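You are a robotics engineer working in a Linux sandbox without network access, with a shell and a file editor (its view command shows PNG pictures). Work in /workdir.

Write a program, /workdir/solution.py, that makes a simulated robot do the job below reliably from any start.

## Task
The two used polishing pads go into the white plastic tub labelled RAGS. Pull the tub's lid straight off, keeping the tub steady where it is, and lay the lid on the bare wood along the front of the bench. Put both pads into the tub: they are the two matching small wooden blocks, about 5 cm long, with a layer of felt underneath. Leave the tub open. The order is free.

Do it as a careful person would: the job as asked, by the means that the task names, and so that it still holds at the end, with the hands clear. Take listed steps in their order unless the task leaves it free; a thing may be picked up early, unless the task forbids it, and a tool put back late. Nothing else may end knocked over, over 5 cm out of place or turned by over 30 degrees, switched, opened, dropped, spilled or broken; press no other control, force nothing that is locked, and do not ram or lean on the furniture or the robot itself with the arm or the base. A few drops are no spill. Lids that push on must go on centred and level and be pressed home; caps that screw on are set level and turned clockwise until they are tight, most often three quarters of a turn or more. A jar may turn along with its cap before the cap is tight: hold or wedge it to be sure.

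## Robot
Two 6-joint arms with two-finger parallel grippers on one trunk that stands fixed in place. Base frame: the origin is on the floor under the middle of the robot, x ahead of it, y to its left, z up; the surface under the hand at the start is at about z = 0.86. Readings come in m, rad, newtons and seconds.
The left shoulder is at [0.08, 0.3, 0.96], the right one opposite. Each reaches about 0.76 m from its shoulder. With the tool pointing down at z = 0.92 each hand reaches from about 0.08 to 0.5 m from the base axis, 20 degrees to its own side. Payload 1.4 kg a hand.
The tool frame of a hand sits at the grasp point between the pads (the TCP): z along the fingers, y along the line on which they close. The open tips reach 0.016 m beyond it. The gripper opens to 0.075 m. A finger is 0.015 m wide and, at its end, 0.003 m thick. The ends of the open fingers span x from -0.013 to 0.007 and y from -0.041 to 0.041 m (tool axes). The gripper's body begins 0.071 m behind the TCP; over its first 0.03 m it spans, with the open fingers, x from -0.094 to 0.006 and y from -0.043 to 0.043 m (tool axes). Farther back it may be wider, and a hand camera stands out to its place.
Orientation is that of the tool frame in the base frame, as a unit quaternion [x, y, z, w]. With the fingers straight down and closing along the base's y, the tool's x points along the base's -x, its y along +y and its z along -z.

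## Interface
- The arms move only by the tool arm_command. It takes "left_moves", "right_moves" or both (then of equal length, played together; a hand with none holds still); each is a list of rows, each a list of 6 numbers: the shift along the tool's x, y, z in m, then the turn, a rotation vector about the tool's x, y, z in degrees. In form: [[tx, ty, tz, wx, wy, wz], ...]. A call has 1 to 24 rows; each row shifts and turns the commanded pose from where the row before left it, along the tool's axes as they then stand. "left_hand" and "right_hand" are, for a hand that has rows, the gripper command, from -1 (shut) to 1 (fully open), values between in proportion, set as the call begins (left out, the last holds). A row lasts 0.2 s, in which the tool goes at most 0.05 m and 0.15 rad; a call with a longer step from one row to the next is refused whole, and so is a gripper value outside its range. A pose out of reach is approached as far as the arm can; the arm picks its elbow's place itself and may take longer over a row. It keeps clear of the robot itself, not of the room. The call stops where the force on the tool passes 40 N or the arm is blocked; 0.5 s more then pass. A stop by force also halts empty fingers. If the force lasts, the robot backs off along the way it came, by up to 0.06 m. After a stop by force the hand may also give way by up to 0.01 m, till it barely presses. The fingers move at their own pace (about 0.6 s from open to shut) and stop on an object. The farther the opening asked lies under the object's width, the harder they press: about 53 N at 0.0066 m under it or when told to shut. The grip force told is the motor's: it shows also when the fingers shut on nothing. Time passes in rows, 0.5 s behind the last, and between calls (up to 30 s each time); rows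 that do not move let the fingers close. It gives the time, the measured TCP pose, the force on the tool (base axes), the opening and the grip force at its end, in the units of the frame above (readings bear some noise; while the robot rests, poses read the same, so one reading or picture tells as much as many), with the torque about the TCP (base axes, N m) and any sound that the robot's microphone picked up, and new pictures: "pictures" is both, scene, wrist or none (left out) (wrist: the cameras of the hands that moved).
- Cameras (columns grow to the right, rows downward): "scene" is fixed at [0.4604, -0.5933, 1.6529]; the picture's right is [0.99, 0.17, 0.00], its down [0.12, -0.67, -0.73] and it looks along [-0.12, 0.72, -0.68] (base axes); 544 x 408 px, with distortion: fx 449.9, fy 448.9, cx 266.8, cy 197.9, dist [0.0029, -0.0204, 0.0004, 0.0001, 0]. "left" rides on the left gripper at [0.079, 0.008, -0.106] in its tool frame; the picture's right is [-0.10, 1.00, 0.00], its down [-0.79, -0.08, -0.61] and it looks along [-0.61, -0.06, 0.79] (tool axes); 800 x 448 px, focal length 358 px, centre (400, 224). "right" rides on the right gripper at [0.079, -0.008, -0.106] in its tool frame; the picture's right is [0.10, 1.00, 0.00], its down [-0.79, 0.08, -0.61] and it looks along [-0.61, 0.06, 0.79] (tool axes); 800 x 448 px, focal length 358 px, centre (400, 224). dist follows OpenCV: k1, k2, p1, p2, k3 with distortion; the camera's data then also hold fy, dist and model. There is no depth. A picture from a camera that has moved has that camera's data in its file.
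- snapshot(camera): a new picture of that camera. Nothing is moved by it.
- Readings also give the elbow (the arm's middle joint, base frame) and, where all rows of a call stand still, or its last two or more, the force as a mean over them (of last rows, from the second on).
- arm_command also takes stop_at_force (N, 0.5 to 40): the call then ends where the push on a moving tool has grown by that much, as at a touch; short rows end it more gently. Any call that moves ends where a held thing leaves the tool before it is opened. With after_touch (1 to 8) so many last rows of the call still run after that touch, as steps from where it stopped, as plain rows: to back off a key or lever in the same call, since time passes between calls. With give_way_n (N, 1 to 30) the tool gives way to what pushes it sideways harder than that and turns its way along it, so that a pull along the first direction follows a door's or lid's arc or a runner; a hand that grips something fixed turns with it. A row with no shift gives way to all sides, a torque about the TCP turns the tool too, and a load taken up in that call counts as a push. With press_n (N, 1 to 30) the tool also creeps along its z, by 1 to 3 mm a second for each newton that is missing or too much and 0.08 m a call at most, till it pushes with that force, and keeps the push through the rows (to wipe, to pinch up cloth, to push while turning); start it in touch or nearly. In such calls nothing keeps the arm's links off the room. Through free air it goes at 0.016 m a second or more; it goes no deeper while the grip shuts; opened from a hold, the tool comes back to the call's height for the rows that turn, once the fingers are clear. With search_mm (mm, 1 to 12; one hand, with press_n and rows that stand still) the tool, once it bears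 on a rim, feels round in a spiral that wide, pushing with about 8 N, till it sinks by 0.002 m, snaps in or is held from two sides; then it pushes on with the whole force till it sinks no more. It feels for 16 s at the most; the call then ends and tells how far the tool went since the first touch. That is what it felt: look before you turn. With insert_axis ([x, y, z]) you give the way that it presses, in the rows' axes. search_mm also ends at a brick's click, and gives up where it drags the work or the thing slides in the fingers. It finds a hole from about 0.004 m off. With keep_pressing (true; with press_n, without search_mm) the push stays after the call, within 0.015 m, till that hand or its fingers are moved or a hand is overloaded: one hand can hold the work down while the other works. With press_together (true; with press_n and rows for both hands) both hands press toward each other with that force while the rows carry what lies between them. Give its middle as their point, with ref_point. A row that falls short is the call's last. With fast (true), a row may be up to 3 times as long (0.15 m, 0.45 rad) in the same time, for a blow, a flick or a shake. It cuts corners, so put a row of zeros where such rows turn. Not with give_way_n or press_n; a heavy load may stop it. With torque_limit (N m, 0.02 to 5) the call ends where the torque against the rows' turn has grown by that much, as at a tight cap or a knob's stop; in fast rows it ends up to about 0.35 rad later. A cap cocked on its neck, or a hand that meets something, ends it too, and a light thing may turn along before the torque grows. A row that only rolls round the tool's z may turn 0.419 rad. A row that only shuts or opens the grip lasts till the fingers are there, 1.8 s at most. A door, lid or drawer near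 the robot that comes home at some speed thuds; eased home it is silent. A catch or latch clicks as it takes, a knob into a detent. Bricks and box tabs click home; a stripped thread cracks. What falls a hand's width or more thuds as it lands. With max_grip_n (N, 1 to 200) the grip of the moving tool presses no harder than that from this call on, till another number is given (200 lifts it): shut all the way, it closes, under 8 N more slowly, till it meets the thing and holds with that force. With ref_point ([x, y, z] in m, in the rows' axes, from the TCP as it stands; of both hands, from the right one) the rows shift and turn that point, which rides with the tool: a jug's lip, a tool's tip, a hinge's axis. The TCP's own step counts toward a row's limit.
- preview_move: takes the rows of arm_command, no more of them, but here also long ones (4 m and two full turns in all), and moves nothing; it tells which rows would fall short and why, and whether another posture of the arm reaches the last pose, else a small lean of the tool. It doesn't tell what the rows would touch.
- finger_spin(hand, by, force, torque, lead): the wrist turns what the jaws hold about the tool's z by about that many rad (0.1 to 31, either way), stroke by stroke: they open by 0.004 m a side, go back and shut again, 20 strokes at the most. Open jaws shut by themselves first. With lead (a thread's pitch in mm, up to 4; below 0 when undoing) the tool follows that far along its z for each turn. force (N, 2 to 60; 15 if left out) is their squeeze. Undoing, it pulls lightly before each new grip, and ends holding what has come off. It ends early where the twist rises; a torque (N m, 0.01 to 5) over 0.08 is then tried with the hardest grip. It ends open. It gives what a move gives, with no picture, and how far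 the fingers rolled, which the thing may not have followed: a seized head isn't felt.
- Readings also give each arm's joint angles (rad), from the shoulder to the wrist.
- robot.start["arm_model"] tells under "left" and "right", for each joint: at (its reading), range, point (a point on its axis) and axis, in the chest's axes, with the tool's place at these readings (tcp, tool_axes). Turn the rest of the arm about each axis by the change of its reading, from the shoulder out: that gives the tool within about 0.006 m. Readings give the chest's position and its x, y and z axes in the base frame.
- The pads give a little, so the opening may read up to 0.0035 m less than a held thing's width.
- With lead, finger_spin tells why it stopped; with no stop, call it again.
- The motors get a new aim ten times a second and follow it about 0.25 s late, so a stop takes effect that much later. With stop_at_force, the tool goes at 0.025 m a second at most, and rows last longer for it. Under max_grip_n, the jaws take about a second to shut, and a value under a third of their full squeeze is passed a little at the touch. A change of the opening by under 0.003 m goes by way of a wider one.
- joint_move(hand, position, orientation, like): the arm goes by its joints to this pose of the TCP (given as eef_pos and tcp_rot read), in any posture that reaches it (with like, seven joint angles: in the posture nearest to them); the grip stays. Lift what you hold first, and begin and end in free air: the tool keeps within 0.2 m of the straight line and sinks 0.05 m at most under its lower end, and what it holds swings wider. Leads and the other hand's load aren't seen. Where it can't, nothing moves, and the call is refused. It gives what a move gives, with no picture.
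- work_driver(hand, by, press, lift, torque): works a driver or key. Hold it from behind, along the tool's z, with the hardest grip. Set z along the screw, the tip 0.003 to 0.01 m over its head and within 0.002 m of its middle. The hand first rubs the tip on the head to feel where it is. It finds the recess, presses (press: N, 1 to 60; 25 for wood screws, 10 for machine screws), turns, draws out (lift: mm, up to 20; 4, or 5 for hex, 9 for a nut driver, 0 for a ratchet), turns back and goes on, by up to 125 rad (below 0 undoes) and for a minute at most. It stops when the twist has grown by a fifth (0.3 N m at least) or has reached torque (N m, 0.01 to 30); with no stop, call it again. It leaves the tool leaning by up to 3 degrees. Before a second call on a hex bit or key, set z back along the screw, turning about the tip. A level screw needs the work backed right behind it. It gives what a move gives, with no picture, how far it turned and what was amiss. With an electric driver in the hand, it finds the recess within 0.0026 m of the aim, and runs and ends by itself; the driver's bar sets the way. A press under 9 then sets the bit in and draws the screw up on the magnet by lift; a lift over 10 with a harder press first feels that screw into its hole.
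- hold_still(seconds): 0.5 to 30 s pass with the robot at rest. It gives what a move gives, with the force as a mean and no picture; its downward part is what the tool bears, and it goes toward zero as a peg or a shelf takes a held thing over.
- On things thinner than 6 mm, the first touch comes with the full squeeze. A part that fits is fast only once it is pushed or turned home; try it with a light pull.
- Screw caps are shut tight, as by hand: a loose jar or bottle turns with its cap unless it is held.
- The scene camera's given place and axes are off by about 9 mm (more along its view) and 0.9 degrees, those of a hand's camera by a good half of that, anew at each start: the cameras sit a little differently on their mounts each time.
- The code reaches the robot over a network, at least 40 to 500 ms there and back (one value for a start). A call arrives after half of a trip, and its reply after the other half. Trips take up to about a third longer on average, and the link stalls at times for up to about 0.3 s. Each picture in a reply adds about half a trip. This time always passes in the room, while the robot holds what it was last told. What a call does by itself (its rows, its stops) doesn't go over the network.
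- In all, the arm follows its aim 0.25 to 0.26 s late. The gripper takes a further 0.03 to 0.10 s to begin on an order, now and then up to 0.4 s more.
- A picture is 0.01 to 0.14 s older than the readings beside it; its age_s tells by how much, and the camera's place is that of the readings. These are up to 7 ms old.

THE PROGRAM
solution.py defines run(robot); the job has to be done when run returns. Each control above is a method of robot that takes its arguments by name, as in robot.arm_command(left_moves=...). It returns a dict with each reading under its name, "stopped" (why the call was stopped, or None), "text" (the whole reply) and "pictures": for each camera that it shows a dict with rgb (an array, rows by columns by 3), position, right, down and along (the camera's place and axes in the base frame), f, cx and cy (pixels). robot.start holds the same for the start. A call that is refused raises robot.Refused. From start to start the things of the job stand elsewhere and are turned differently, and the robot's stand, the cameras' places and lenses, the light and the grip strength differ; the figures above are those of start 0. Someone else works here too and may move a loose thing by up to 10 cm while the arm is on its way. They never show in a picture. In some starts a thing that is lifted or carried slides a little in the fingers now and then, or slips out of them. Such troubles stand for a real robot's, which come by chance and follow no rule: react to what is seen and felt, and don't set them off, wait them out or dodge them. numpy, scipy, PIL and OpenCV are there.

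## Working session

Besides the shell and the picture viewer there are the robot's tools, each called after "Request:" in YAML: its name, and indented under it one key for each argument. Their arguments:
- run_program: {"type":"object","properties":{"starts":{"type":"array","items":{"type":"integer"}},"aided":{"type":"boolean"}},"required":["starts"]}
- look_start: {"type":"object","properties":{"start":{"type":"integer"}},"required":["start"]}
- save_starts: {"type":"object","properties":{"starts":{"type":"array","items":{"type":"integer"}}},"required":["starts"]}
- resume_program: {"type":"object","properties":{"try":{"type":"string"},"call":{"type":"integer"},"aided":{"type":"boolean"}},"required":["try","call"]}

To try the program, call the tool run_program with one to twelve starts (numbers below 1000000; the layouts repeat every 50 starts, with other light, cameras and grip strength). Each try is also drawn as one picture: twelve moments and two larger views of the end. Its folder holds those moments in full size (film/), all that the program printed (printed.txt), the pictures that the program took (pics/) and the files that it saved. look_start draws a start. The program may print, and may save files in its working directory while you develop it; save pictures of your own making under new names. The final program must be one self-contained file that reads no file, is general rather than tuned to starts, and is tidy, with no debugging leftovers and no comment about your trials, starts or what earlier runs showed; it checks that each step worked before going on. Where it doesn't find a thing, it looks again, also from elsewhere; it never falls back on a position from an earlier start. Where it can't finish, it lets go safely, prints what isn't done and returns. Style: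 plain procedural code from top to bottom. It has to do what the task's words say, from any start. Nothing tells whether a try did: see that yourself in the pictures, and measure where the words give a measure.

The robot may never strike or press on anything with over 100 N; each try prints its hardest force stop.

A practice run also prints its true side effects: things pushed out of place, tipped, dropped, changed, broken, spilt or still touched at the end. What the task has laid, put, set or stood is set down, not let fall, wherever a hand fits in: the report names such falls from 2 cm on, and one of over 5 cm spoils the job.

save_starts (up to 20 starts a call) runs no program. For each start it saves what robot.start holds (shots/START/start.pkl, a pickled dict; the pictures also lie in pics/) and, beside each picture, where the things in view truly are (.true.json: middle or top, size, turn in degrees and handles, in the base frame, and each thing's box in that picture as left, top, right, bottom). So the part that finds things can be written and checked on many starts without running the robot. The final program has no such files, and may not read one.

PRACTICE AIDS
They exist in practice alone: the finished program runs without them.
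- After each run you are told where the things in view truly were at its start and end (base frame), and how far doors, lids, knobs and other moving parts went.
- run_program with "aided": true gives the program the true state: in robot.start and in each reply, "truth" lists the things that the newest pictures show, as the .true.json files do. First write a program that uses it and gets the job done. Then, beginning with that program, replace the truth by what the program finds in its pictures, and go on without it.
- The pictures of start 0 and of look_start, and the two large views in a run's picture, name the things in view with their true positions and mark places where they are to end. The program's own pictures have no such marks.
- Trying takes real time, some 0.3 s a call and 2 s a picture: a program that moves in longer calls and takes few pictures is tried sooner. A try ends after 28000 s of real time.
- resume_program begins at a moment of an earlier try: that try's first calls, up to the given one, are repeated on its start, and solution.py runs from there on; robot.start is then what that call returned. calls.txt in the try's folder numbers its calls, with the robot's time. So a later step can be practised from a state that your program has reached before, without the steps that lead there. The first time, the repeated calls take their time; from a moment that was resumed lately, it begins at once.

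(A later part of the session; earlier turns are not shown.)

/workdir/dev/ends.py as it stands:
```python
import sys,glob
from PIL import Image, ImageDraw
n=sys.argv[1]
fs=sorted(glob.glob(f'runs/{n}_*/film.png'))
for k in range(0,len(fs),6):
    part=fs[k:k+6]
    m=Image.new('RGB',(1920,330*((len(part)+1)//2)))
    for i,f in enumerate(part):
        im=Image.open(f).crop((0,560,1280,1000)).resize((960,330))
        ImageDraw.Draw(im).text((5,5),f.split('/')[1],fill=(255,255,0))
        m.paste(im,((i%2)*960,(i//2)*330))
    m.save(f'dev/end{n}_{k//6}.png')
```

View /workdir/dev/end121_0.png

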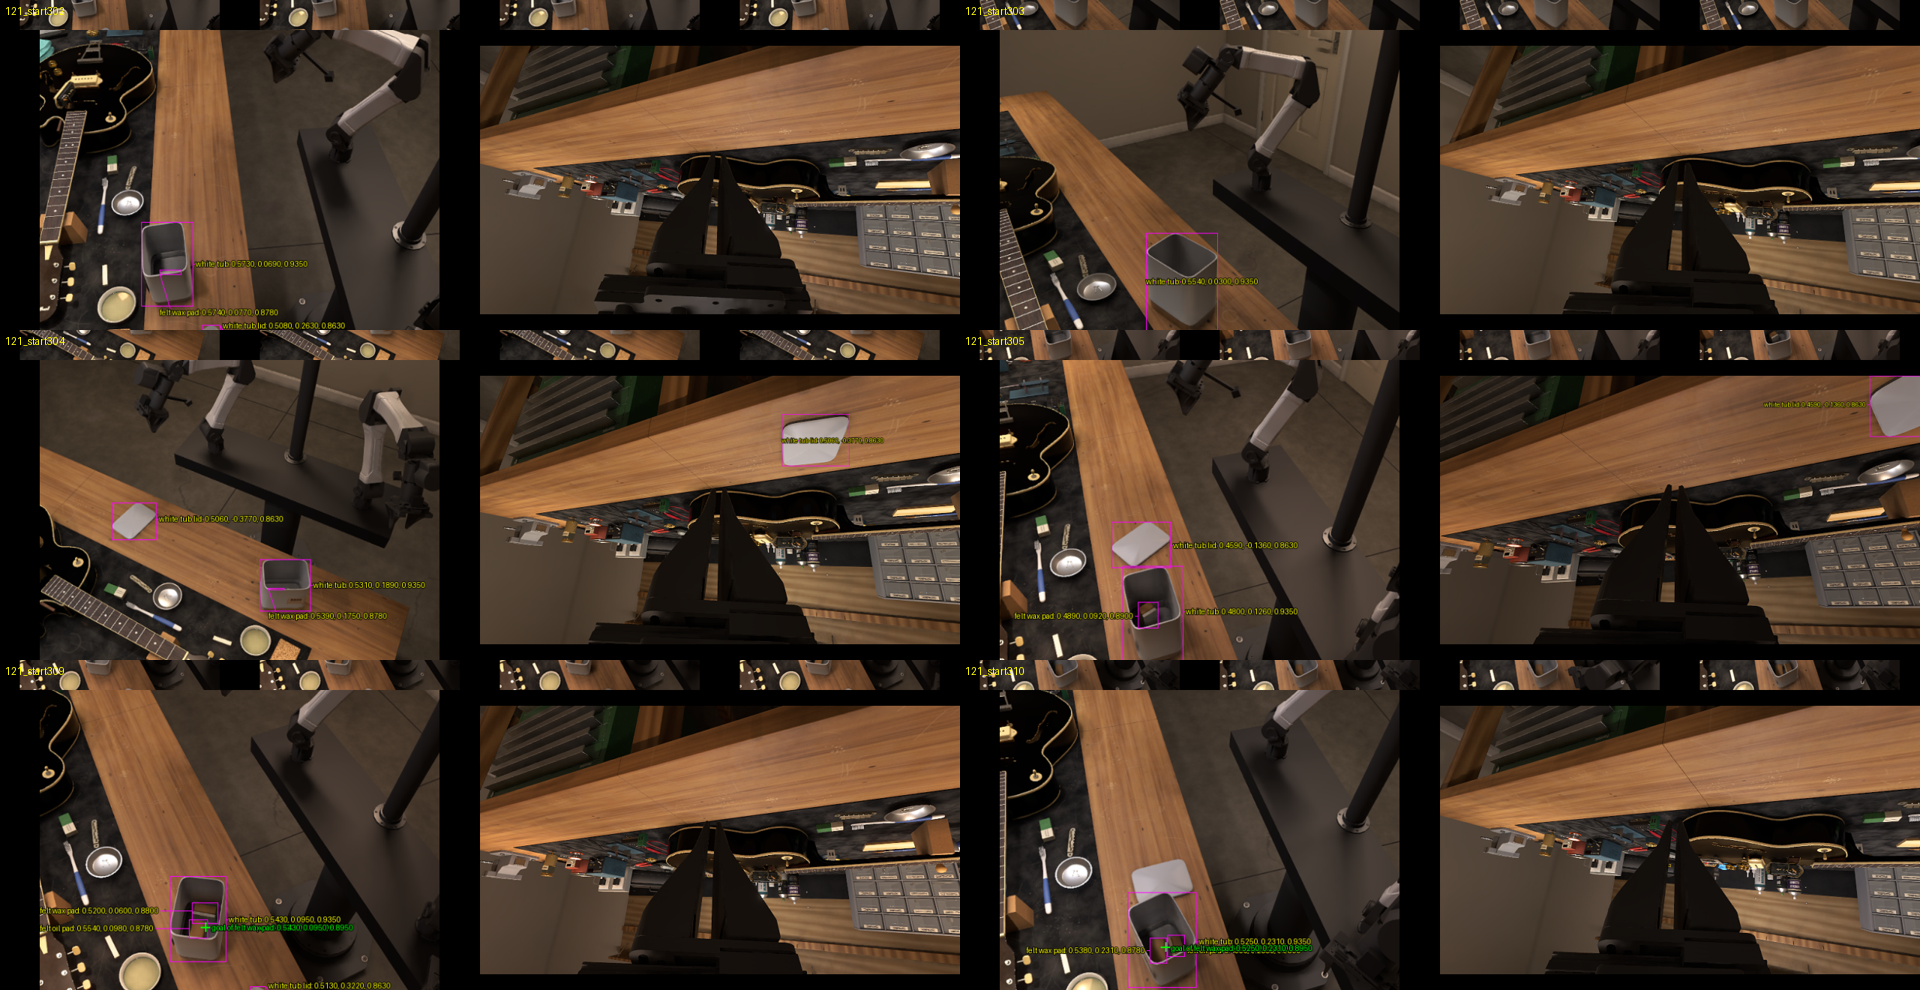

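View /workdir/dev/end121_1.png

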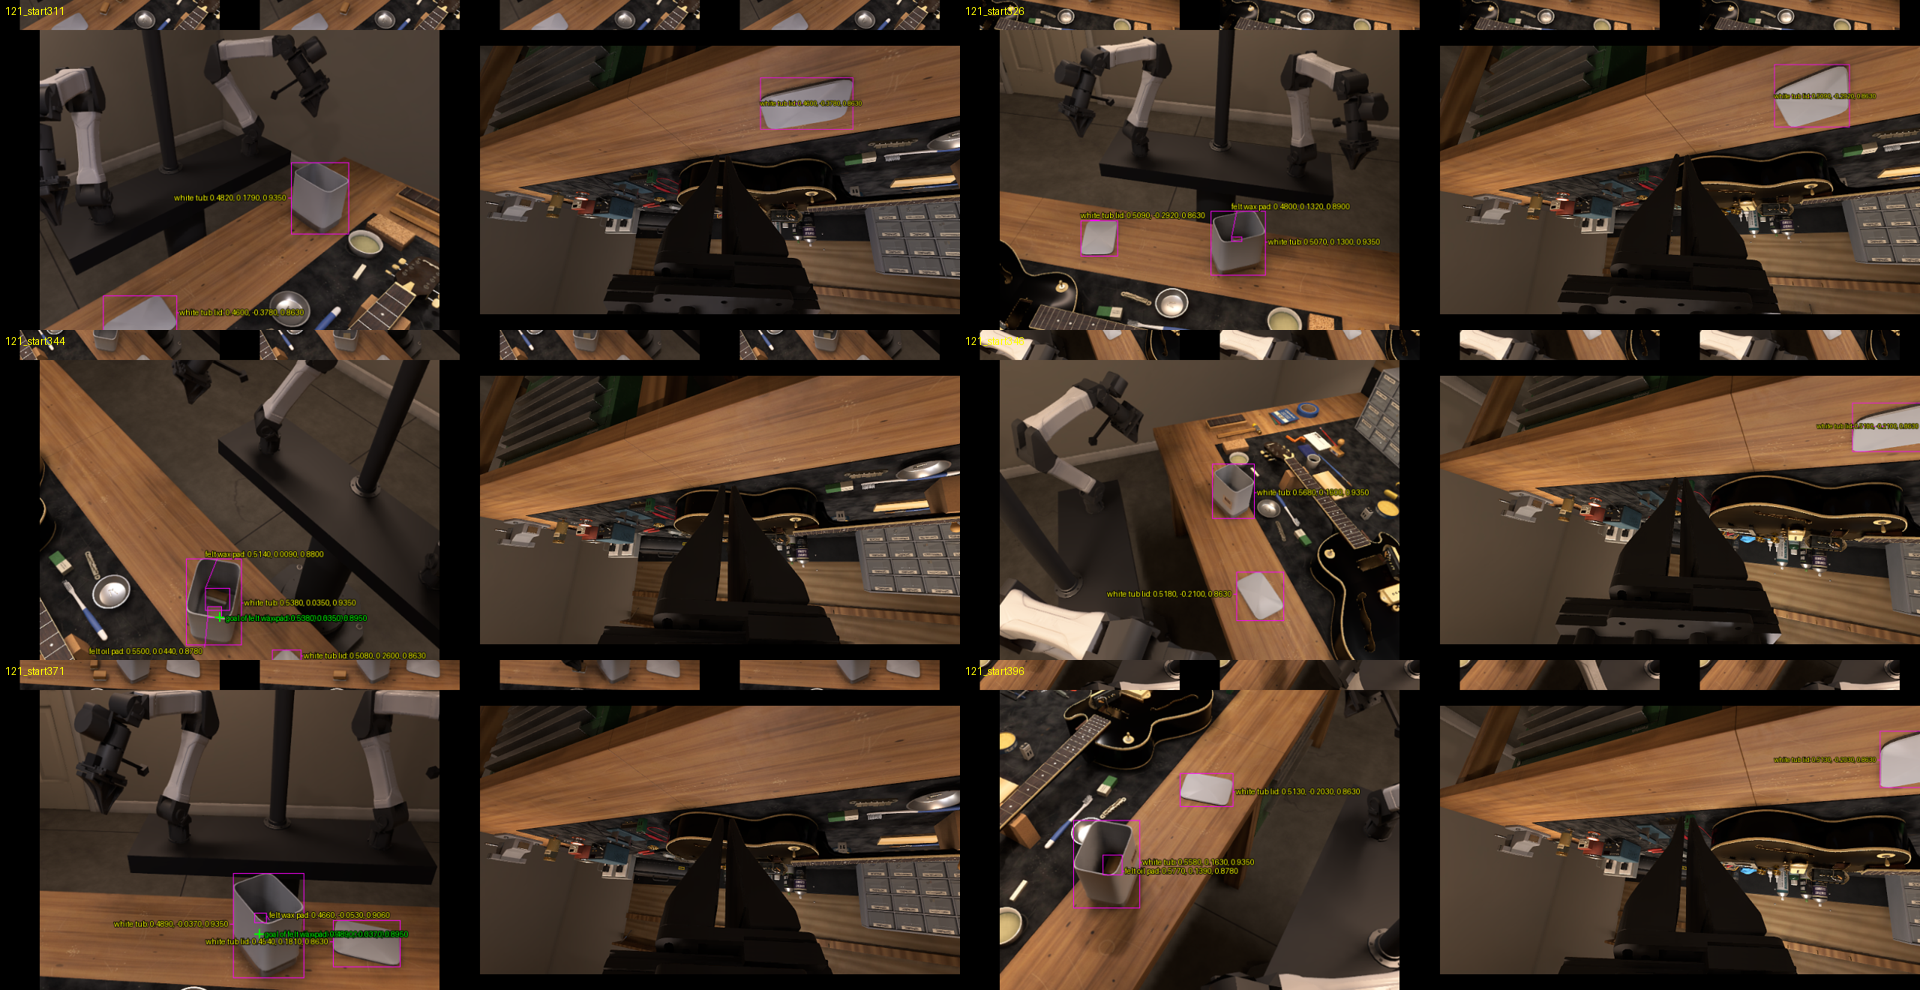

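```bash
cd /workdir; cat dev/lidmeasure.py; ls runs/121_start310 runs/121_start310/pics | head -70; cat runs/121_start310/printed.txt
```

```text
import sys,glob,json
import numpy as np, cv2
from PIL import Image, ImageDraw
sys.path.insert(0,'/workdir')
import solution as S
ims=[]
for d in sys.argv[1:]:
    f=sorted(glob.glob(f'runs/{d}/pics/*_scene.png'))[-1]
    pic=json.load(open(f[:-4]+'.json')); pic['rgb']=np.array(Image.open(f).convert('RGB'))
    v=S.make_view(pic)
    mid=S.find_strip(v)
    xs=np.arange(0.30,0.80,0.001); ys=np.arange(0.45,-0.6,-0.001)
    X,Y=np.meshgrid(xs[::-1],ys,indexing='ij')
    P=np.stack([X,Y,np.full_like(X,0.863)],-1)
    px=S.project(v,P).astype(np.float32)
    top=cv2.remap(pic['rgb'],px,None,cv2.INTER_LINEAR)
    im=Image.fromarray(top); dr=ImageDraw.Draw(im)
    for x in (mid-0.12,mid+0.12):
        r=(xs[-1]-x)/0.001; dr.line([(0,r),(im.width,r)],fill=(0,255,0))
    dr.text((5,5),f'{d} strip middle {mid:.3f}  1px=1mm',fill=(255,255,0))
    ims.append(im)
m=Image.new('RGB',(ims[0].width,ims[0].height*len(ims)))
for i,im in enumerate(ims): m.paste(im,(0,i*im.height))
m.save('dev/lidmeasure.png')
runs/121_start310:
calls.txt
film
film.png
pics
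printed.txt
solution.py

runs/121_start310/pics:
000_left.json
000_left.png
000_right.json
000_right.png
000_scene.json
000_scene.png
001_scene.json
001_scene.png
006_scene.json
006_scene.png
008_right.json
008_right.png
014_left.json
014_left.png
015_right.json
015_right.png
019_left.json
019_left.png
020_right.json
020_right.png
023_right.json
023_right.png
063_right.json
063_right.png
079_scene.json
079_scene.png
081_right.json
081_right.png
084_right.json
084_right.png
088_left.json
088_left.png
090_left.json
090_left.png
097_left.json
097_left.png
106_scene.json
106_scene.png
108_right.json
108_right.png
111_right.json
111_right.png
114_right.json
114_right.png
121_scene.json
121_scene.png
123_right.json
123_right.png
128_left.json
128_left.png
130_left.json
130_left.png
137_left.json
137_left.png
144_scene.json
144_scene.png
146_right.json
146_right.png
Setback: the right hand did not get hold of the pad.
```

View /workdir/dev/lidmeasure.png

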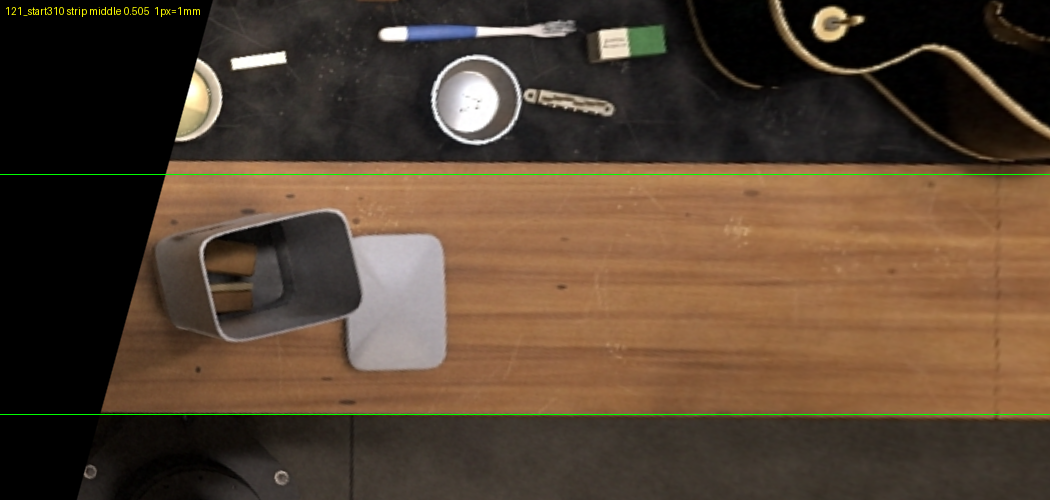

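```bash
cd /workdir; sed -n 82,106p runs/121_start310/calls.txt | cut -c1-220; python3 - <<'E'
from PIL import Image, ImageDraw
import glob
fs=['081_right','084_right','088_left','090_left','097_left','106_scene','108_right','111_right','114_right']
m=Image.new('RGB',(1800,1020))
for i,f in enumerate(fs):
    im=Image.open(f'runs/121_start310/pics/{f}.png').convert('RGB'); im.thumbnail((600,340)); ImageDraw.Draw(im).text((5,5),f,fill=(255,255,0))
    m.paste(im,((i%3)*600,(i//3)*340))
m.save('dev/t310.png')
E
```

```text
82 173.1 s arm_command
83 176.2 s arm_command
84 176.4 s snapshot
85 180.5 s arm_command
86 180.6 s snapshot
87 186.8 s arm_command
88 186.9 s snapshot
89 189.6 s arm_command
90 190.9 s arm_command
91 191.0 s snapshot
92 193.8 s arm_command
93 195.7 s arm_command
94 197.6 s arm_command
95 199.1 s arm_command
96 203.4 s arm_command
97 203.5 s snapshot
98 207.5 s arm_command
99 207.7 s snapshot
100 213.8 s arm_command
101 219.4 s arm_command
102 220.5 s arm_command
103 220.7 s snapshot
104 223.3 s arm_command
105 223.5 s snapshot
106 225.5 s arm_command
```

View /workdir/dev/t310.png

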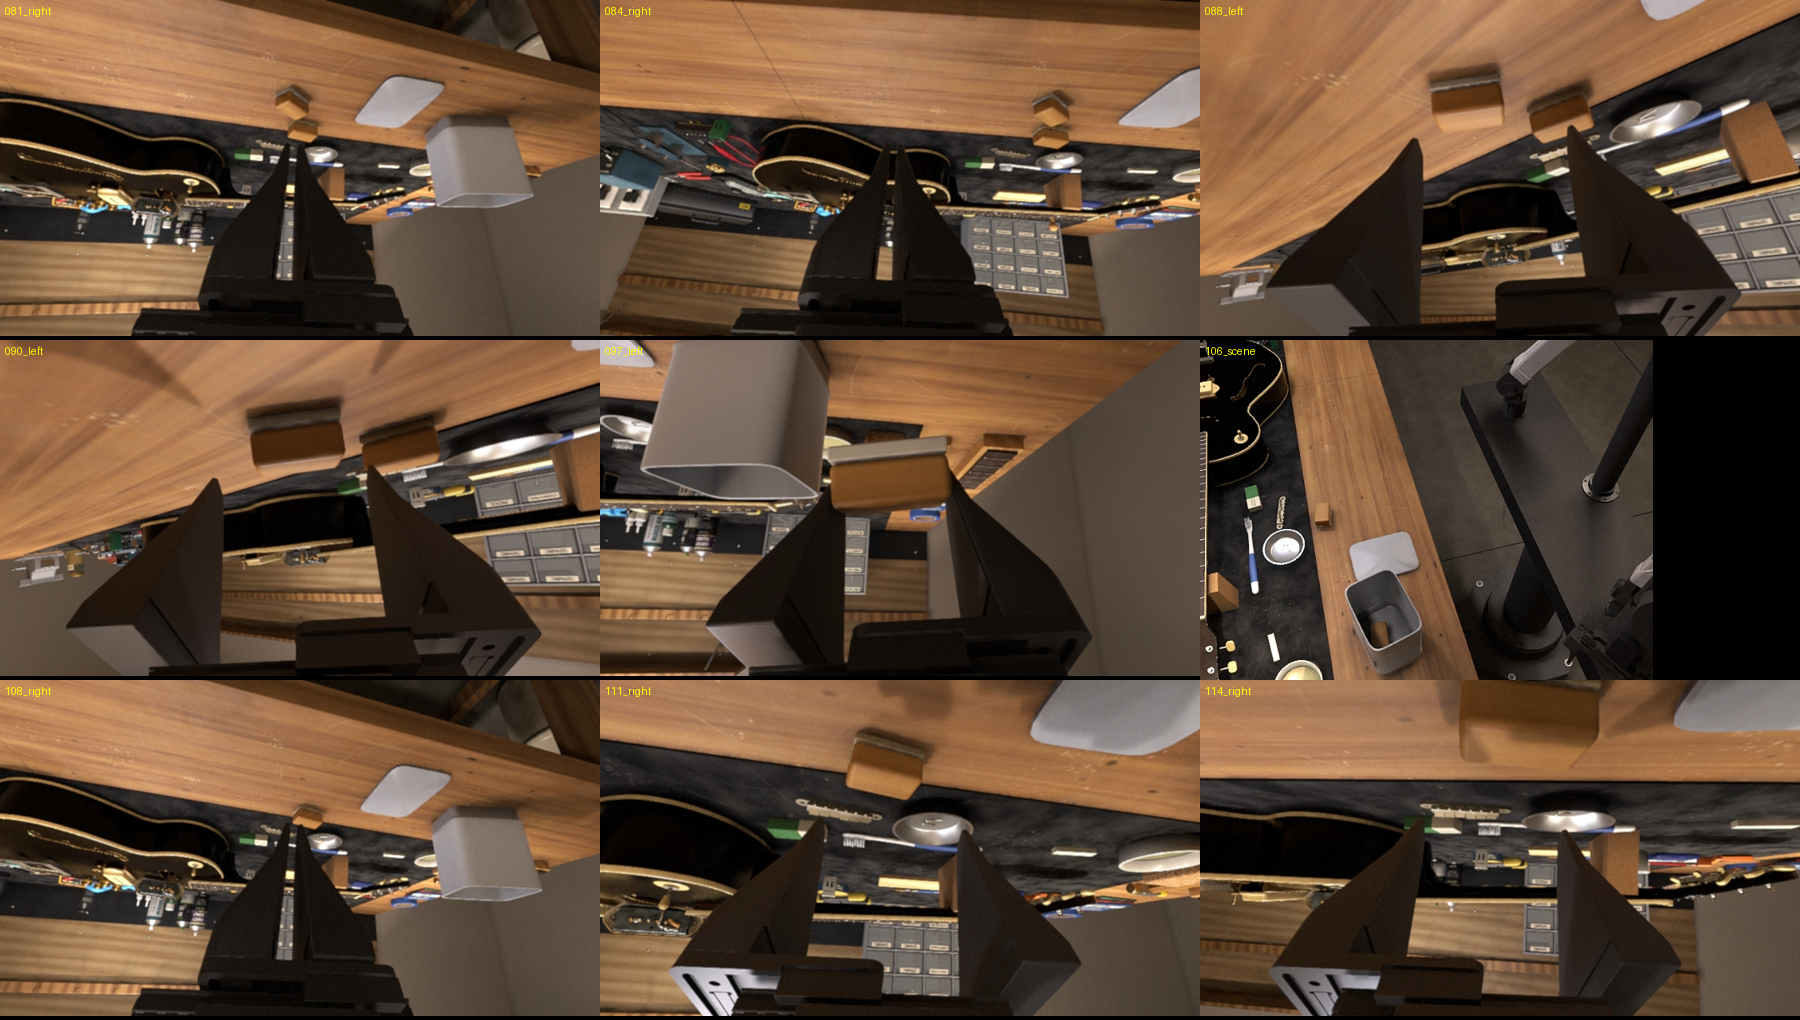

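Request:
run_program:
  starts: [312,313,314,316,317,318,319,320,322,323,324,325]

```text
start 312: the program ran to its end; ended at 241 s after 111 calls; force stops 0; side effects: none; picture: runs/122_start312/film.png
truly, at the start (base frame, m): white tub middle [0.546, 0.145, 0.935], turned 150.0 degrees; bench front strip top [0.505, -0.6, 0.86], turned -90.0 degrees; felt oil pad middle [0.58, -0.135, 0.874], turned 87.0 degrees; felt wax pad middle [0.473, -0.099, 0.874], turned 90.0 degrees; white tub lid middle [0.546, 0.145, 1.014], turned 150.0 degrees; oil dish middle [0.695, 0.23, 0.874], turned -90.0 degrees; guitar bridge middle [0.695, -0.165, 0.869], turned -10.0 degrees; pickup selector switch middle [0.75, -0.334, 0.967], turned to -0.0 degrees (shut -22.0, open 22.0); green buffing compound bar middle [0.753, -0.218, 0.871], turned -84.0 degrees; bone nut blank middle [0.735, 0.145, 0.866], turned -82.0 degrees; steel screw dish middle [0.695, -0.065, 0.872], turned -90.0 degrees; practice fingerboard middle [0.745, 0.515, 0.875], turned -90.0 degrees; A tuning key middle [0.799, 0.18, 0.914], turned to -0.0 degrees (shut 0.0, open 360.0); low E tuning key middle [0.799, 0.145, 0.922], turned to -0.0 degrees (shut 0.0, open 360.0); old toothbrush middle [0.765, -0.07, 0.871], turned -88.0 degrees
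truly, at the end (base frame, m): white tub middle [0.549, 0.147, 0.935], turned 149.0 degrees; bench front strip top [0.505, -0.6, 0.86], turned -90.0 degrees; felt oil pad middle [0.564, 0.155, 0.89], turned 165.0 degrees; felt wax pad middle [0.522, 0.159, 0.878], turned 156.0 degrees; white tub lid middle [0.506, -0.29, 0.863], turned 82.0 degrees
truly, parts that move: pickup selector switch turns from -22 (shut) to 22 (open) degrees: -0 at the start, -0 to -0 on the way, -0 at the end; A tuning key turns from 0 (shut) to 360 (open) degrees: -0 at the start, -0 to -0 on the way, -0 at the end; low E tuning key turns from 0 (shut) to 360 (open) degrees: -0 at the start, -0 to -0 on the way, -0 at the end; D tuning key turns from 0 (shut) to 360 (open) degrees: -0 at the start, -0 to -0 on the way, -0 at the end; third new fret slides from 0 (shut) to 2 (open) mm: 0 at the start, 0 to 0 on the way, 0 at the end; second new fret slides from 0 (shut) to 2 (open) mm: 0 at the start, 0 to 0 on the way, 0 at the end; bass thumbwheel turns from 0 (shut) to 360 (open) degrees: 0 at the start, 0 to 0 on the way, 0 at the end; first new fret slides from 0 (shut) to 2 (open) mm: 0 at the start, 0 to 0 on the way, 0 at the end

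start 313: the program ran to its end; ended at 243 s after 126 calls; force stops 0; side effects: none; picture: runs/122_start313/film.png
truly, at the start (base frame, m): white tub middle [0.54, 0.072, 0.935], turned -164.0 degrees; felt oil pad middle [0.586, -0.053, 0.874], turned -115.0 degrees; felt wax pad middle [0.45, -0.045, 0.874], turned 23.0 degrees; white tub lid middle [0.54, 0.072, 1.014], turned -164.0 degrees; oil dish middle [0.695, 0.23, 0.874], turned -90.0 degrees; sanding block middle [0.715, 0.32, 0.878], turned -2.0 degrees; guitar bridge middle [0.695, -0.165, 0.869], turned -10.0 degrees; pickup selector switch middle [0.75, -0.334, 0.967], turned to -0.0 degrees (shut -22.0, open 22.0); green buffing compound bar middle [0.753, -0.218, 0.871], turned -84.0 degrees; bone nut blank middle [0.735, 0.145, 0.866], turned -82.0 degrees; steel screw dish middle [0.695, -0.065, 0.872], turned -90.0 degrees; practice fingerboard middle [0.745, 0.515, 0.875], turned -90.0 degrees; D tuning key middle [0.799, 0.215, 0.905], turned to -0.0 degrees (shut 0.0, open 360.0); fret hammer middle [0.775, 0.425, 0.87], turned 0.0 degrees; A tuning key middle [0.799, 0.18, 0.914], turned to -0.0 degrees (shut 0.0, open 360.0); low E tuning key middle [0.799, 0.145, 0.922], turned to -0.0 degrees (shut 0.0, open 360.0)
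truly, at the end (base frame, m): white tub middle [0.544, 0.071, 0.935], turned -160.0 degrees; bench front strip top [0.505, -0.6, 0.86], turned -90.0 degrees; felt wax pad middle [0.513, 0.07, 0.88], turned 75.0 degrees; white tub lid middle [0.525, -0.224, 0.863], turned 96.0 degrees
truly, parts that move: pickup selector switch turns from -22 (shut) to 22 (open) degrees: -0 at the start, -0 to -0 on the way, -0 at the end; D tuning key turns from 0 (shut) to 360 (open) degrees: -0 at the start, -0 to -0 on the way, -0 at the end; A tuning key turns from 0 (shut) to 360 (open) degrees: -0 at the start, -0 to -0 on the way, -0 at the end; low E tuning key turns from 0 (shut) to 360 (open) degrees: -0 at the start, -0 to -0 on the way, -0 at the end
Setback: the left camera does not show the pad where it was expected.

start 314: the program ran to its end; ended at 349 s after 164 calls; force stops 0; side effects: none; picture: runs/122_start314/film.png
truly, at the start (base frame, m): white tub middle [0.609, 0.063, 0.935], turned -11.0 degrees; bench front strip top [0.605, -0.55, 0.86], turned -90.0 degrees; felt oil pad middle [0.685, -0.065, 0.874], turned -164.0 degrees; felt wax pad middle [0.549, -0.109, 0.874], turned -127.0 degrees; white tub lid middle [0.609, 0.063, 1.014], turned -11.0 degrees; oil dish middle [0.795, 0.28, 0.874], turned -90.0 degrees; sanding block middle [0.815, 0.37, 0.878], turned -2.0 degrees; guitar bridge middle [0.795, -0.115, 0.869], turned -10.0 degrees
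truly, at the end (base frame, m): white tub middle [0.616, 0.071, 0.935], turned -10.0 degrees; bench front strip top [0.605, -0.55, 0.86], turned -90.0 degrees; felt wax pad middle [0.591, 0.06, 0.892], turned 150.0 degrees; white tub lid middle [0.609, -0.283, 0.863], turned -90.0 degrees
truly, parts that move: pickup selector switch turns from -22 (shut) to 22 (open) degrees: -0 at the start, -0 to -0 on the way, -0 at the end; first new fret slides from 0 (shut) to 2 (open) mm: 0 at the start, 0 to 0 on the way, 0 at the end; second new fret slides from 0 (shut) to 2 (open) mm: 0 at the start, 0 to 0 on the way, 0 at the end; low E tuning key turns from 0 (shut) to 360 (open) degrees: -0 at the start, -0 to -0 on the way, -0 at the end; high E tuning key turns from 0 (shut) to 360 (open) degrees: 0 at the start, 0 to 0 on the way, 0 at the end; A tuning key turns from 0 (shut) to 360 (open) degrees: -0 at the start, -0 to -0 on the way, -0 at the end; D tuning key turns from 0 (shut) to 360 (open) degrees: -0 at the start, -0 to -0 on the way, -0 at the end
Setback: the lid has snapped shut again.

start 316: the program ran to its end; ended at 251 s after 128 calls; force stops 0; side effects: none; picture: runs/122_start316/film.png
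truly, at the start (base frame, m): white tub middle [0.485, 0.048, 0.935], turned -18.0 degrees; bench front strip top [0.455, -0.65, 0.86], turned -90.0 degrees; felt oil pad middle [0.545, -0.129, 0.874], turned -75.0 degrees; felt wax pad middle [0.412, -0.102, 0.874], turned -20.0 degrees; guitar bridge middle [0.645, -0.215, 0.869], turned -10.0 degrees; sanding block middle [0.665, 0.27, 0.878], turned -2.0 degrees; oil dish middle [0.645, 0.18, 0.874], turned -90.0 degrees; white tub lid middle [0.485, 0.048, 1.014], turned -18.0 degrees; green buffing compound bar middle [0.703, -0.268, 0.871], turned -84.0 degrees; steel screw dish middle [0.645, -0.115, 0.872], turned -90.0 degrees; pickup selector switch middle [0.7, -0.384, 0.967], turned to -0.0 degrees (shut -22.0, open 22.0); practice fingerboard middle [0.695, 0.465, 0.875], turned -90.0 degrees; bone nut blank middle [0.685, 0.095, 0.866], turned -82.0 degrees; old toothbrush middle [0.715, -0.12, 0.871], turned -88.0 degrees; D tuning key middle [0.749, 0.165, 0.905], turned to -0.0 degrees (shut 0.0, open 360.0); A tuning key middle [0.749, 0.13, 0.914], turned to -0.0 degrees (shut 0.0, open 360.0)
truly, at the end (base frame, m): white tub middle [0.491, 0.054, 0.935], turned -16.0 degrees; bench front strip top [0.455, -0.65, 0.86], turned -90.0 degrees; felt oil pad middle [0.502, 0.07, 0.88], turned 136.0 degrees; felt wax pad middle [0.484, 0.034, 0.89], turned 23.0 degrees; white tub lid middle [0.455, -0.282, 0.863], turned -79.0 degrees
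truly, parts that move: pickup selector switch turns from -22 (shut) to 22 (open) degrees: -0 at the start, -0 to -0 on the way, -0 at the end; D tuning key turns from 0 (shut) to 360 (open) degrees: -0 at the start, -0 to -0 on the way, -0 at the end; A tuning key turns from 0 (shut) to 360 (open) degrees: -0 at the start, -0 to -0 on the way, -0 at the end; first new fret slides from 0 (shut) to 2 (open) mm: 0 at the start, 0 to 0 on the way, 0 at the end; second new fret slides from 0 (shut) to 2 (open) mm: 0 at the start, 0 to 0 on the way, 0 at the end; low E tuning key turns from 0 (shut) to 360 (open) degrees: -0 at the start, -0 to -0 on the way, -0 at the end; bass thumbwheel turns from 0 (shut) to 360 (open) degrees: 0 at the start, 0 to 0 on the way, 0 at the end; third new fret slides from 0 (shut) to 2 (open) mm: 0 at the start, 0 to 0 on the way, 0 at the end
Setback: the right camera does not show the pad where it was expected.

start 317: the program ran to its end; ended at 236 s after 111 calls; force stops 0; side effects: none; picture: runs/122_start317/film.png
truly, at the start (base frame, m): white tub middle [0.461, 0.195, 0.935], turned 167.0 degrees; felt oil pad middle [0.475, -0.159, 0.874], turned 134.0 degrees; felt wax pad middle [0.528, -0.037, 0.874], turned 98.0 degrees; white tub lid middle [0.461, 0.195, 1.014], turned 167.0 degrees; guitar bridge middle [0.645, -0.165, 0.869], turned -10.0 degrees; steel screw dish middle [0.645, -0.065, 0.872], turned -90.0 degrees; oil dish middle [0.645, 0.23, 0.874], turned -90.0 degrees; sanding block middle [0.665, 0.32, 0.878], turned -2.0 degrees; old toothbrush middle [0.715, -0.07, 0.871], turned -88.0 degrees; bone nut blank middle [0.685, 0.145, 0.866], turned -82.0 degrees; gold guitar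 middle [0.8, -0.251, 0.926], turned -90.0 degrees; practice fingerboard middle [0.695, 0.515, 0.875], turned -90.0 degrees
truly, at the end (base frame, m): white tub middle [0.464, 0.204, 0.935], turned 167.0 degrees; bench front strip top [0.455, -0.6, 0.86], turned -90.0 degrees; felt oil pad middle [0.436, 0.203, 0.878], turned -177.0 degrees; white tub lid middle [0.458, -0.334, 0.863], turned 88.0 degrees; first new fret middle [0.617, 0.515, 0.894], slid to 0.0 (shut 0.0, open 0.002); second new fret middle [0.651, 0.515, 0.894], slid to 0.0 (shut 0.0, open 0.002)
truly, parts that move: low E tuning key turns from 0 (shut) to 360 (open) degrees: -0 at the start, -0 to -0 on the way, -0 at the end; A tuning key turns from 0 (shut) to 360 (open) degrees: -0 at the start, -0 to -0 on the way, -0 at the end; D tuning key turns from 0 (shut) to 360 (open) degrees: -0 at the start, -0 to -0 on the way, -0 at the end; G tuning key turns from 0 (shut) to 360 (open) degrees: 0 at the start, 0 to 0 on the way, 0 at the end; high E tuning key turns from 0 (shut) to 360 (open) degrees: 0 at the start, 0 to 0 on the way, 0 at the end; B tuning key turns from 0 (shut) to 360 (open) degrees: 0 at the start, 0 to 0 on the way, 0 at the end; pickup selector switch turns from -22 (shut) to 22 (open) degrees: -0 at the start, -0 to -0 on the way, -0 at the end; first new fret slides from 0 (shut) to 2 (open) mm: 0 at the start, 0 to 0 on the way, 0 at the end

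start 318: the program ran to its end; ended at 244 s after 111 calls; force stops 0; side effects: none; picture: runs/122_start318/film.png
truly, at the start (base frame, m): white tub middle [0.497, 0.088, 0.935], turned -120.0 degrees; felt oil pad middle [0.482, -0.079, 0.874], turned 43.0 degrees; felt wax pad middle [0.379, -0.277, 0.874], turned -97.0 degrees; white tub lid middle [0.497, 0.088, 1.014], turned -120.0 degrees; sanding block middle [0.665, 0.27, 0.878], turned -2.0 degrees; oil dish middle [0.645, 0.18, 0.874], turned -90.0 degrees; first new fret middle [0.617, 0.465, 0.894], slid to 0.0 (shut 0.0, open 0.002); practice fingerboard middle [0.695, 0.465, 0.875], turned -90.0 degrees; guitar bridge middle [0.645, -0.215, 0.869], turned -10.0 degrees; bone nut blank middle [0.685, 0.095, 0.866], turned -82.0 degrees; fret hammer middle [0.725, 0.375, 0.87], turned 0.0 degrees; D tuning key middle [0.749, 0.165, 0.905], turned to -0.0 degrees (shut 0.0, open 360.0); steel screw dish middle [0.645, -0.115, 0.872], turned -90.0 degrees; A tuning key middle [0.749, 0.13, 0.914], turned to -0.0 degrees (shut 0.0, open 360.0); green buffing compound bar middle [0.703, -0.268, 0.871], turned -84.0 degrees; low E tuning key middle [0.749, 0.095, 0.922], turned to -0.0 degrees (shut 0.0, open 360.0)
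truly, at the end (base frame, m): white tub middle [0.499, 0.096, 0.935], turned -116.0 degrees; bench front strip top [0.455, -0.65, 0.86], turned -90.0 degrees; white tub lid middle [0.452, 0.368, 0.863], turned -129.0 degrees; first new fret middle [0.617, 0.465, 0.894], slid to 0.0 (shut 0.0, open 0.002)
truly, parts that move: first new fret slides from 0 (shut) to 2 (open) mm: 0 at the start, 0 to 0 on the way, 0 at the end; D tuning key turns from 0 (shut) to 360 (open) degrees: -0 at the start, -0 to -0 on the way, -0 at the end; A tuning key turns from 0 (shut) to 360 (open) degrees: -0 at the start, -0 to -0 on the way, -0 at the end; low E tuning key turns from 0 (shut) to 360 (open) degrees: -0 at the start, -0 to -0 on the way, -0 at the end; pickup selector switch turns from -22 (shut) to 22 (open) degrees: -0 at the start, -0 to -0 on the way, -0 at the end; second new fret slides from 0 (shut) to 2 (open) mm: 0 at the start, 0 to 0 on the way, 0 at the end; third new fret slides from 0 (shut) to 2 (open) mm: 0 at the start, 0 to 0 on the way, 0 at the end
Setback: the right camera does not show the pad where it was expected.

start 319: the program ran to its end; ended at 304 s after 161 calls; force stops 0; side effects: none; picture: runs/122_start319/film.png
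truly, at the start (base frame, m): white tub middle [0.528, -0.015, 0.935], turned -163.0 degrees; felt oil pad middle [0.577, -0.125, 0.874], turned 85.0 degrees; felt wax pad middle [0.421, -0.131, 0.874], turned -103.0 degrees; first new fret middle [0.667, 0.465, 0.894], slid to 0.0 (shut 0.0, open 0.002); sanding block middle [0.715, 0.27, 0.878], turned -2.0 degrees; oil dish middle [0.695, 0.18, 0.874], turned -90.0 degrees; white tub lid middle [0.528, -0.015, 1.014], turned -163.0 degrees; pickup screw middle [0.688, -0.115, 0.869], turned -77.0 degrees; steel screw dish middle [0.695, -0.115, 0.872], turned -90.0 degrees; pickup screw middle [0.699, -0.118, 0.869], turned -109.0 degrees; practice fingerboard middle [0.745, 0.465, 0.875], turned -90.0 degrees; bone nut blank middle [0.735, 0.095, 0.866], turned -82.0 degrees; fret hammer middle [0.775, 0.375, 0.87], turned 0.0 degrees; old toothbrush middle [0.765, -0.12, 0.871], turned -88.0 degrees; D tuning key middle [0.799, 0.165, 0.905], turned to -0.0 degrees (shut 0.0, open 360.0); A tuning key middle [0.799, 0.13, 0.914], turned to -0.0 degrees (shut 0.0, open 360.0)
truly, at the end (base frame, m): white tub middle [0.53, -0.022, 0.935], turned -163.0 degrees; bench front strip top [0.505, -0.65, 0.86], turned -90.0 degrees; white tub lid middle [0.494, 0.169, 0.863], turned -92.0 degrees
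truly, parts that move: first new fret slides from 0 (shut) to 2 (open) mm: 0 at the start, 0 to 0 on the way, 0 at the end; D tuning key turns from 0 (shut) to 360 (open) degrees: -0 at the start, -0 to -0 on the way, -0 at the end; A tuning key turns from 0 (shut) to 360 (open) degrees: -0 at the start, -0 to -0 on the way, -0 at the end; low E tuning key turns from 0 (shut) to 360 (open) degrees: -0 at the start, -0 to -0 on the way, -0 at the end; pickup selector switch turns from -22 (shut) to 22 (open) degrees: -0 at the start, -0 to -0 on the way, -0 at the end
Setback: stopped in row 6 (left hand): the held thing left the tool; the commanded pose is now the measured one.

start 320: the program ran to its end; ended at 213 s after 112 calls; force stops 0; side effects: none; picture: runs/122_start320/film.png
truly, at the start (base frame, m): white tub middle [0.542, 0.087, 0.935], turned -109.0 degrees; felt oil pad middle [0.58, -0.065, 0.874], turned -12.0 degrees; felt wax pad middle [0.457, -0.178, 0.874], turned 122.0 degrees; white tub lid middle [0.542, 0.087, 1.014], turned -109.0 degrees; oil dish middle [0.695, 0.28, 0.874], turned -90.0 degrees; sanding block middle [0.715, 0.37, 0.878], turned -2.0 degrees; guitar bridge middle [0.695, -0.115, 0.869], turned -10.0 degrees; bone nut blank middle [0.735, 0.195, 0.866], turned -82.0 degrees; first new fret middle [0.667, 0.565, 0.894], slid to 0.0 (shut 0.0, open 0.002); green buffing compound bar middle [0.753, -0.168, 0.871], turned -84.0 degrees; D tuning key middle [0.799, 0.265, 0.905], turned to -0.0 degrees (shut 0.0, open 360.0); second new fret middle [0.701, 0.565, 0.894], slid to 0.0 (shut 0.0, open 0.002); A tuning key middle [0.799, 0.23, 0.914], turned to -0.0 degrees (shut 0.0, open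 360.0); steel screw dish middle [0.695, -0.015, 0.872], turned -90.0 degrees; low E tuning key middle [0.799, 0.195, 0.922], turned to -0.0 degrees (shut 0.0, open 360.0); fret hammer middle [0.775, 0.475, 0.87], turned 0.0 degrees
truly, at the end (base frame, m): white tub middle [0.547, 0.097, 0.935], turned -109.0 degrees; bench front strip top [0.505, -0.55, 0.86], turned -90.0 degrees; white tub lid middle [0.52, 0.34, 0.863], turned -145.0 degrees
truly, parts that move: first new fret slides from 0 (shut) to 2 (open) mm: 0 at the start, 0 to 0 on the way, 0 at the end; D tuning key turns from 0 (shut) to 360 (open) degrees: -0 at the start, -0 to -0 on the way, -0 at the end; second new fret slides from 0 (shut) to 2 (open) mm: 0 at the start, 0 to 0 on the way, 0 at the end; A tuning key turns from 0 (shut) to 360 (open) degrees: -0 at the start, -0 to -0 on the way, -0 at the end; low E tuning key turns from 0 (shut) to 360 (open) degrees: -0 at the start, -0 to -0 on the way, -0 at the end; pickup selector switch turns from -22 (shut) to 22 (open) degrees: -0 at the start, -0 to -0 on the way, -0 at the end

start 322: the program ran to its end; ended at 209 s after 108 calls; force stops 0; side effects: none; picture: runs/122_start322/film.png
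truly, at the start (base frame, m): white tub middle [0.529, 0.268, 0.935], turned 162.0 degrees; felt oil pad middle [0.552, 0.041, 0.874], turned -160.0 degrees; felt wax pad middle [0.589, -0.046, 0.874], turned 55.0 degrees; white tub lid middle [0.529, 0.268, 1.014], turned 162.0 degrees; oil dish middle [0.695, 0.28, 0.874], turned -90.0 degrees; steel screw dish middle [0.695, -0.015, 0.872], turned -90.0 degrees; sanding block middle [0.715, 0.37, 0.878], turned -2.0 degrees; bone nut blank middle [0.735, 0.195, 0.866], turned -82.0 degrees; first new fret middle [0.667, 0.565, 0.894], slid to 0.0 (shut 0.0, open 0.002)
truly, at the end (base frame, m): white tub middle [0.531, 0.275, 0.935], turned 163.0 degrees; bench front strip top [0.505, -0.55, 0.86], turned -90.0 degrees; felt oil pad middle [0.525, 0.298, 0.878], turned 173.0 degrees; felt wax pad middle [0.513, 0.263, 0.88], turned -174.0 degrees; white tub lid middle [0.499, -0.198, 0.863], turned 91.0 degrees
truly, parts that move: first new fret slides from 0 (shut) to 2 (open) mm: 0 at the start, 0 to 0 on the way, 0 at the end; low E tuning key turns from 0 (shut) to 360 (open) degrees: -0 at the start, -0 to -0 on the way, -0 at the end; A tuning key turns from 0 (shut) to 360 (open) degrees: -0 at the start, -0 to -0 on the way, -0 at the end; D tuning key turns from 0 (shut) to 360 (open) degrees: -0 at the start, -0 to -0 on the way, -0 at the end; second new fret slides from 0 (shut) to 2 (open) mm: 0 at the start, 0 to 0 on the way, 0 at the end; third new fret slides from 0 (shut) to 2 (open) mm: 0 at the start, 0 to 0 on the way, 0 at the end; pickup selector switch turns from -22 (shut) to 22 (open) degrees: -0 at the start, -0 to -0 on the way, -0 at the end

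start 323: the program ran to its end; ended at 193 s after 102 calls; force stops 0; side effects: none; picture: runs/122_start323/film.png
truly, at the start (base frame, m): white tub middle [0.491, 0.05, 0.935], turned -115.0 degrees; felt oil pad middle [0.498, -0.124, 0.874], turned 135.0 degrees; felt wax pad middle [0.415, -0.104, 0.874], turned -162.0 degrees; white tub lid middle [0.491, 0.05, 1.014], turned -115.0 degrees; pickup screw middle [0.649, -0.068, 0.869], turned -109.0 degrees; steel screw dish middle [0.645, -0.065, 0.872], turned -90.0 degrees; practice fingerboard middle [0.695, 0.515, 0.875], turned -90.0 degrees; gold guitar middle [0.8, -0.251, 0.926], turned -90.0 degrees
truly, at the end (base frame, m): white tub middle [0.496, 0.058, 0.935], turned -114.0 degrees; bench front strip top [0.455, -0.6, 0.86], turned -90.0 degrees; felt oil pad middle [0.489, 0.067, 0.93], turned 43.0 degrees; white tub lid middle [0.447, -0.271, 0.863], turned -110.0 degrees
truly, parts that move: first new fret slides from 0 (shut) to 2 (open) mm: 0 at the start, 0 to 0 on the way, 0 at the end; pickup selector switch turns from -22 (shut) to 22 (open) degrees: -0 at the start, -0 to -0 on the way, -0 at the end; third new fret slides from 0 (shut) to 2 (open) mm: 0 at the start, 0 to 0 on the way, 0 at the end; high E tuning key turns from 0 (shut) to 360 (open) degrees: 0 at the start, 0 to 0 on the way, 0 at the end; second new fret slides from 0 (shut) to 2 (open) mm: 0 at the start, 0 to 0 on the way, 0 at the end; low E tuning key turns from 0 (shut) to 360 (open) degrees: -0 at the start, -0 to -0 on the way, -0 at the end; A tuning key turns from 0 (shut) to 360 (open) degrees: -0 at the start, -0 to -0 on the way, -0 at the end; D tuning key turns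 from 0 (shut) to 360 (open) degrees: -0 at the start, -0 to -0 on the way, -0 at the end

start 324: the program ran to its end; ended at 543 s after 237 calls; force stops 0; side effects: none; picture: runs/122_start324/film.png
truly, at the start (base frame, m): white tub middle [0.525, 0.17, 0.935], turned -139.0 degrees; bench front strip top [0.505, -0.6, 0.86], turned -90.0 degrees; felt oil pad middle [0.58, -0.203, 0.874], turned 86.0 degrees; felt wax pad middle [0.469, -0.132, 0.874], turned 104.0 degrees; white tub lid middle [0.525, 0.17, 1.014], turned -139.0 degrees; oil dish middle [0.695, 0.23, 0.874], turned -90.0 degrees; guitar bridge middle [0.695, -0.165, 0.869], turned -10.0 degrees; green buffing compound bar middle [0.753, -0.218, 0.871], turned -84.0 degrees; pickup screw middle [0.688, -0.065, 0.869], turned -77.0 degrees; pickup screw middle [0.699, -0.068, 0.869], turned -109.0 degrees; steel screw dish middle [0.695, -0.065, 0.872], turned -90.0 degrees; practice fingerboard middle [0.745, 0.515, 0.875], turned -90.0 degrees; old toothbrush middle [0.765, -0.07, 0.871], turned -88.0 degrees
truly, at the end (base frame, m): white tub middle [0.533, 0.179, 0.935], turned -139.0 degrees; bench front strip top [0.505, -0.6, 0.86], turned -90.0 degrees; felt oil pad middle [0.524, 0.147, 0.89], turned -99.0 degrees; felt wax pad middle [0.523, 0.195, 0.878], turned -158.0 degrees; white tub lid middle [0.486, -0.351, 0.863], turned -171.0 degrees
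truly, parts that move: low E tuning key turns from 0 (shut) to 360 (open) degrees: -0 at the start, -0 to -0 on the way, -0 at the end; A tuning key turns from 0 (shut) to 360 (open) degrees: -0 at the start, -0 to -0 on the way, -0 at the end; D tuning key turns from 0 (shut) to 360 (open) degrees: -0 at the start, -0 to -0 on the way, -0 at the end; first new fret slides from 0 (shut) to 2 (open) mm: 0 at the start, 0 to 0 on the way, 0 at the end; second new fret slides from 0 (shut) to 2 (open) mm: 0 at the start, 0 to 0 on the way, 0 at the end; third new fret slides from 0 (shut) to 2 (open) mm: 0 at the start, 0 to 0 on the way, 0 at the end; pickup selector switch turns from -22 (shut) to 22 (open) degrees: -0 at the start, -0 to -0 on the way, -0 at the end
Setback: the right hand did not get hold of the lid.
Setback: the right hand did not get hold of the lid.
Setback: the right camera does not show the tub where it was expected.
Setback: the right camera does not show the tub where it was expected.

start 325: the program ran to its end; ended at 225 s after 115 calls; force stops 0; side effects: none; picture: runs/122_start325/film.png
truly, at the start (base frame, m): white tub middle [0.484, 0.003, 0.935], turned 99.0 degrees; felt oil pad middle [0.447, -0.129, 0.874], turned 134.0 degrees; felt wax pad middle [0.531, -0.267, 0.874], turned 53.0 degrees; first new fret middle [0.617, 0.415, 0.894], slid to 0.0 (shut 0.0, open 0.002); guitar bridge middle [0.645, -0.265, 0.869], turned -10.0 degrees; sanding block middle [0.665, 0.22, 0.878], turned -2.0 degrees; second new fret middle [0.651, 0.415, 0.894], slid to 0.0 (shut 0.0, open 0.002); steel screw dish middle [0.645, -0.165, 0.872], turned -90.0 degrees; oil dish middle [0.645, 0.13, 0.874], turned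 -90.0 degrees; green buffing compound bar middle [0.703, -0.318, 0.871], turned -84.0 degrees; third new fret middle [0.683, 0.415, 0.894], slid to 0.0 (shut 0.0, open 0.002); practice fingerboard middle [0.695, 0.415, 0.875], turned -90.0 degrees; white tub lid middle [0.484, 0.003, 1.014], turned 99.0 degrees; old toothbrush middle [0.715, -0.17, 0.871], turned -88.0 degrees; fret hammer middle [0.725, 0.325, 0.87], turned 0.0 degrees; bone nut blank middle [0.685, 0.045, 0.866], turned -82.0 degrees
truly, at the end (base frame, m): white tub middle [0.491, 0.0, 0.935], turned 97.0 degrees; bench front strip top [0.455, -0.7, 0.86], turned -90.0 degrees; felt oil pad middle [0.486, -0.005, 0.906], turned 95.0 degrees; white tub lid middle [0.459, 0.192, 0.863], turned 89.0 degrees; first new fret middle [0.617, 0.415, 0.894], slid to 0.0 (shut 0.0, open 0.002); second new fret middle [0.651, 0.415, 0.894], slid to 0.0 (shut 0.0, open 0.002)
truly, parts that move: first new fret slides from 0 (shut) to 2 (open) mm: 0 at the start, 0 to 0 on the way, 0 at the end; second new fret slides from 0 (shut) to 2 (open) mm: 0 at the start, 0 to 0 on the way, 0 at the end; third new fret slides from 0 (shut) to 2 (open) mm: 0 at the start, 0 to 0 on the way, 0 at the end; D tuning key turns from 0 (shut) to 360 (open) degrees: -0 at the start, -0 to -0 on the way, -0 at the end; A tuning key turns from 0 (shut) to 360 (open) degrees: -0 at the start, -0 to -0 on the way, -0 at the end; low E tuning key turns from 0 (shut) to 360 (open) degrees: -0 at the start, -0 to -0 on the way, -0 at the end; pickup selector switch turns from -22 (shut) to 22 (open) degrees: -0 at the start, -0 to -0 on the way, -0 at the end; bass thumbwheel turns from 0 (shut) to 360 (open) degrees: 0 at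 the start, 0 to 0 on the way, 0 at the end
```

```bash
cd /workdir; python3 dev/ends.py 122; ls runs/122_start324/pics/*.png | xargs -n1 basename | tr '\n' ' '; echo; ls runs/122_start319/pics/*.png | xargs -n1 basename | tr '\n' ' '; echo;  ls runs/122_start314/pics/*.png | xargs -n1 basename | tr '\n' ' '
```

```text
000_left.png 000_right.png 000_scene.png 001_scene.png 007_scene.png 009_right.png 013_left.png 014_right.png 019_left.png 020_right.png 023_right.png 107_scene.png 109_right.png 112_right.png 115_left.png 118_left.png 123_left.png 124_right.png 128_scene.png 130_right.png 132_right.png 136_left.png 138_left.png 143_left.png 144_right.png 148_scene.png 150_right.png 152_right.png 156_left.png 158_left.png 163_left.png 164_right.png 167_left.png 168_right.png 218_right.png 229_scene.png 231_right.png 233_right.png 236_left.png 240_left.png 246_left.png 253_scene.png 255_right.png 257_right.png 259_right.png 265_right.png 275_scene.png 277_right.png 
000_left.png 000_right.png 000_scene.png 001_scene.png 006_scene.png 008_right.png 011_right.png 015_left.png 016_right.png 021_left.png 022_right.png 024_left.png 127_left.png 143_scene.png 145_right.png 147_right.png 150_right.png 152_right.png 159_right.png 168_scene.png 170_right.png 172_right.png 174_right.png 181_right.png 191_scene.png 193_right.png 
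000_left.png 000_right.png 000_scene.png 001_scene.png 006_scene.png 008_right.png 012_left.png 014_right.png 018_left.png 019_right.png 022_right.png 073_scene.png 075_right.png 079_left.png 080_right.png 084_left.png 085_right.png 089_right.png 139_right.png 153_scene.png 155_right.png 157_right.png 160_right.png 167_right.png 174_scene.png 176_right.png 178_right.png 180_right.png 187_right.png 195_scene.png 197_right.png 
```

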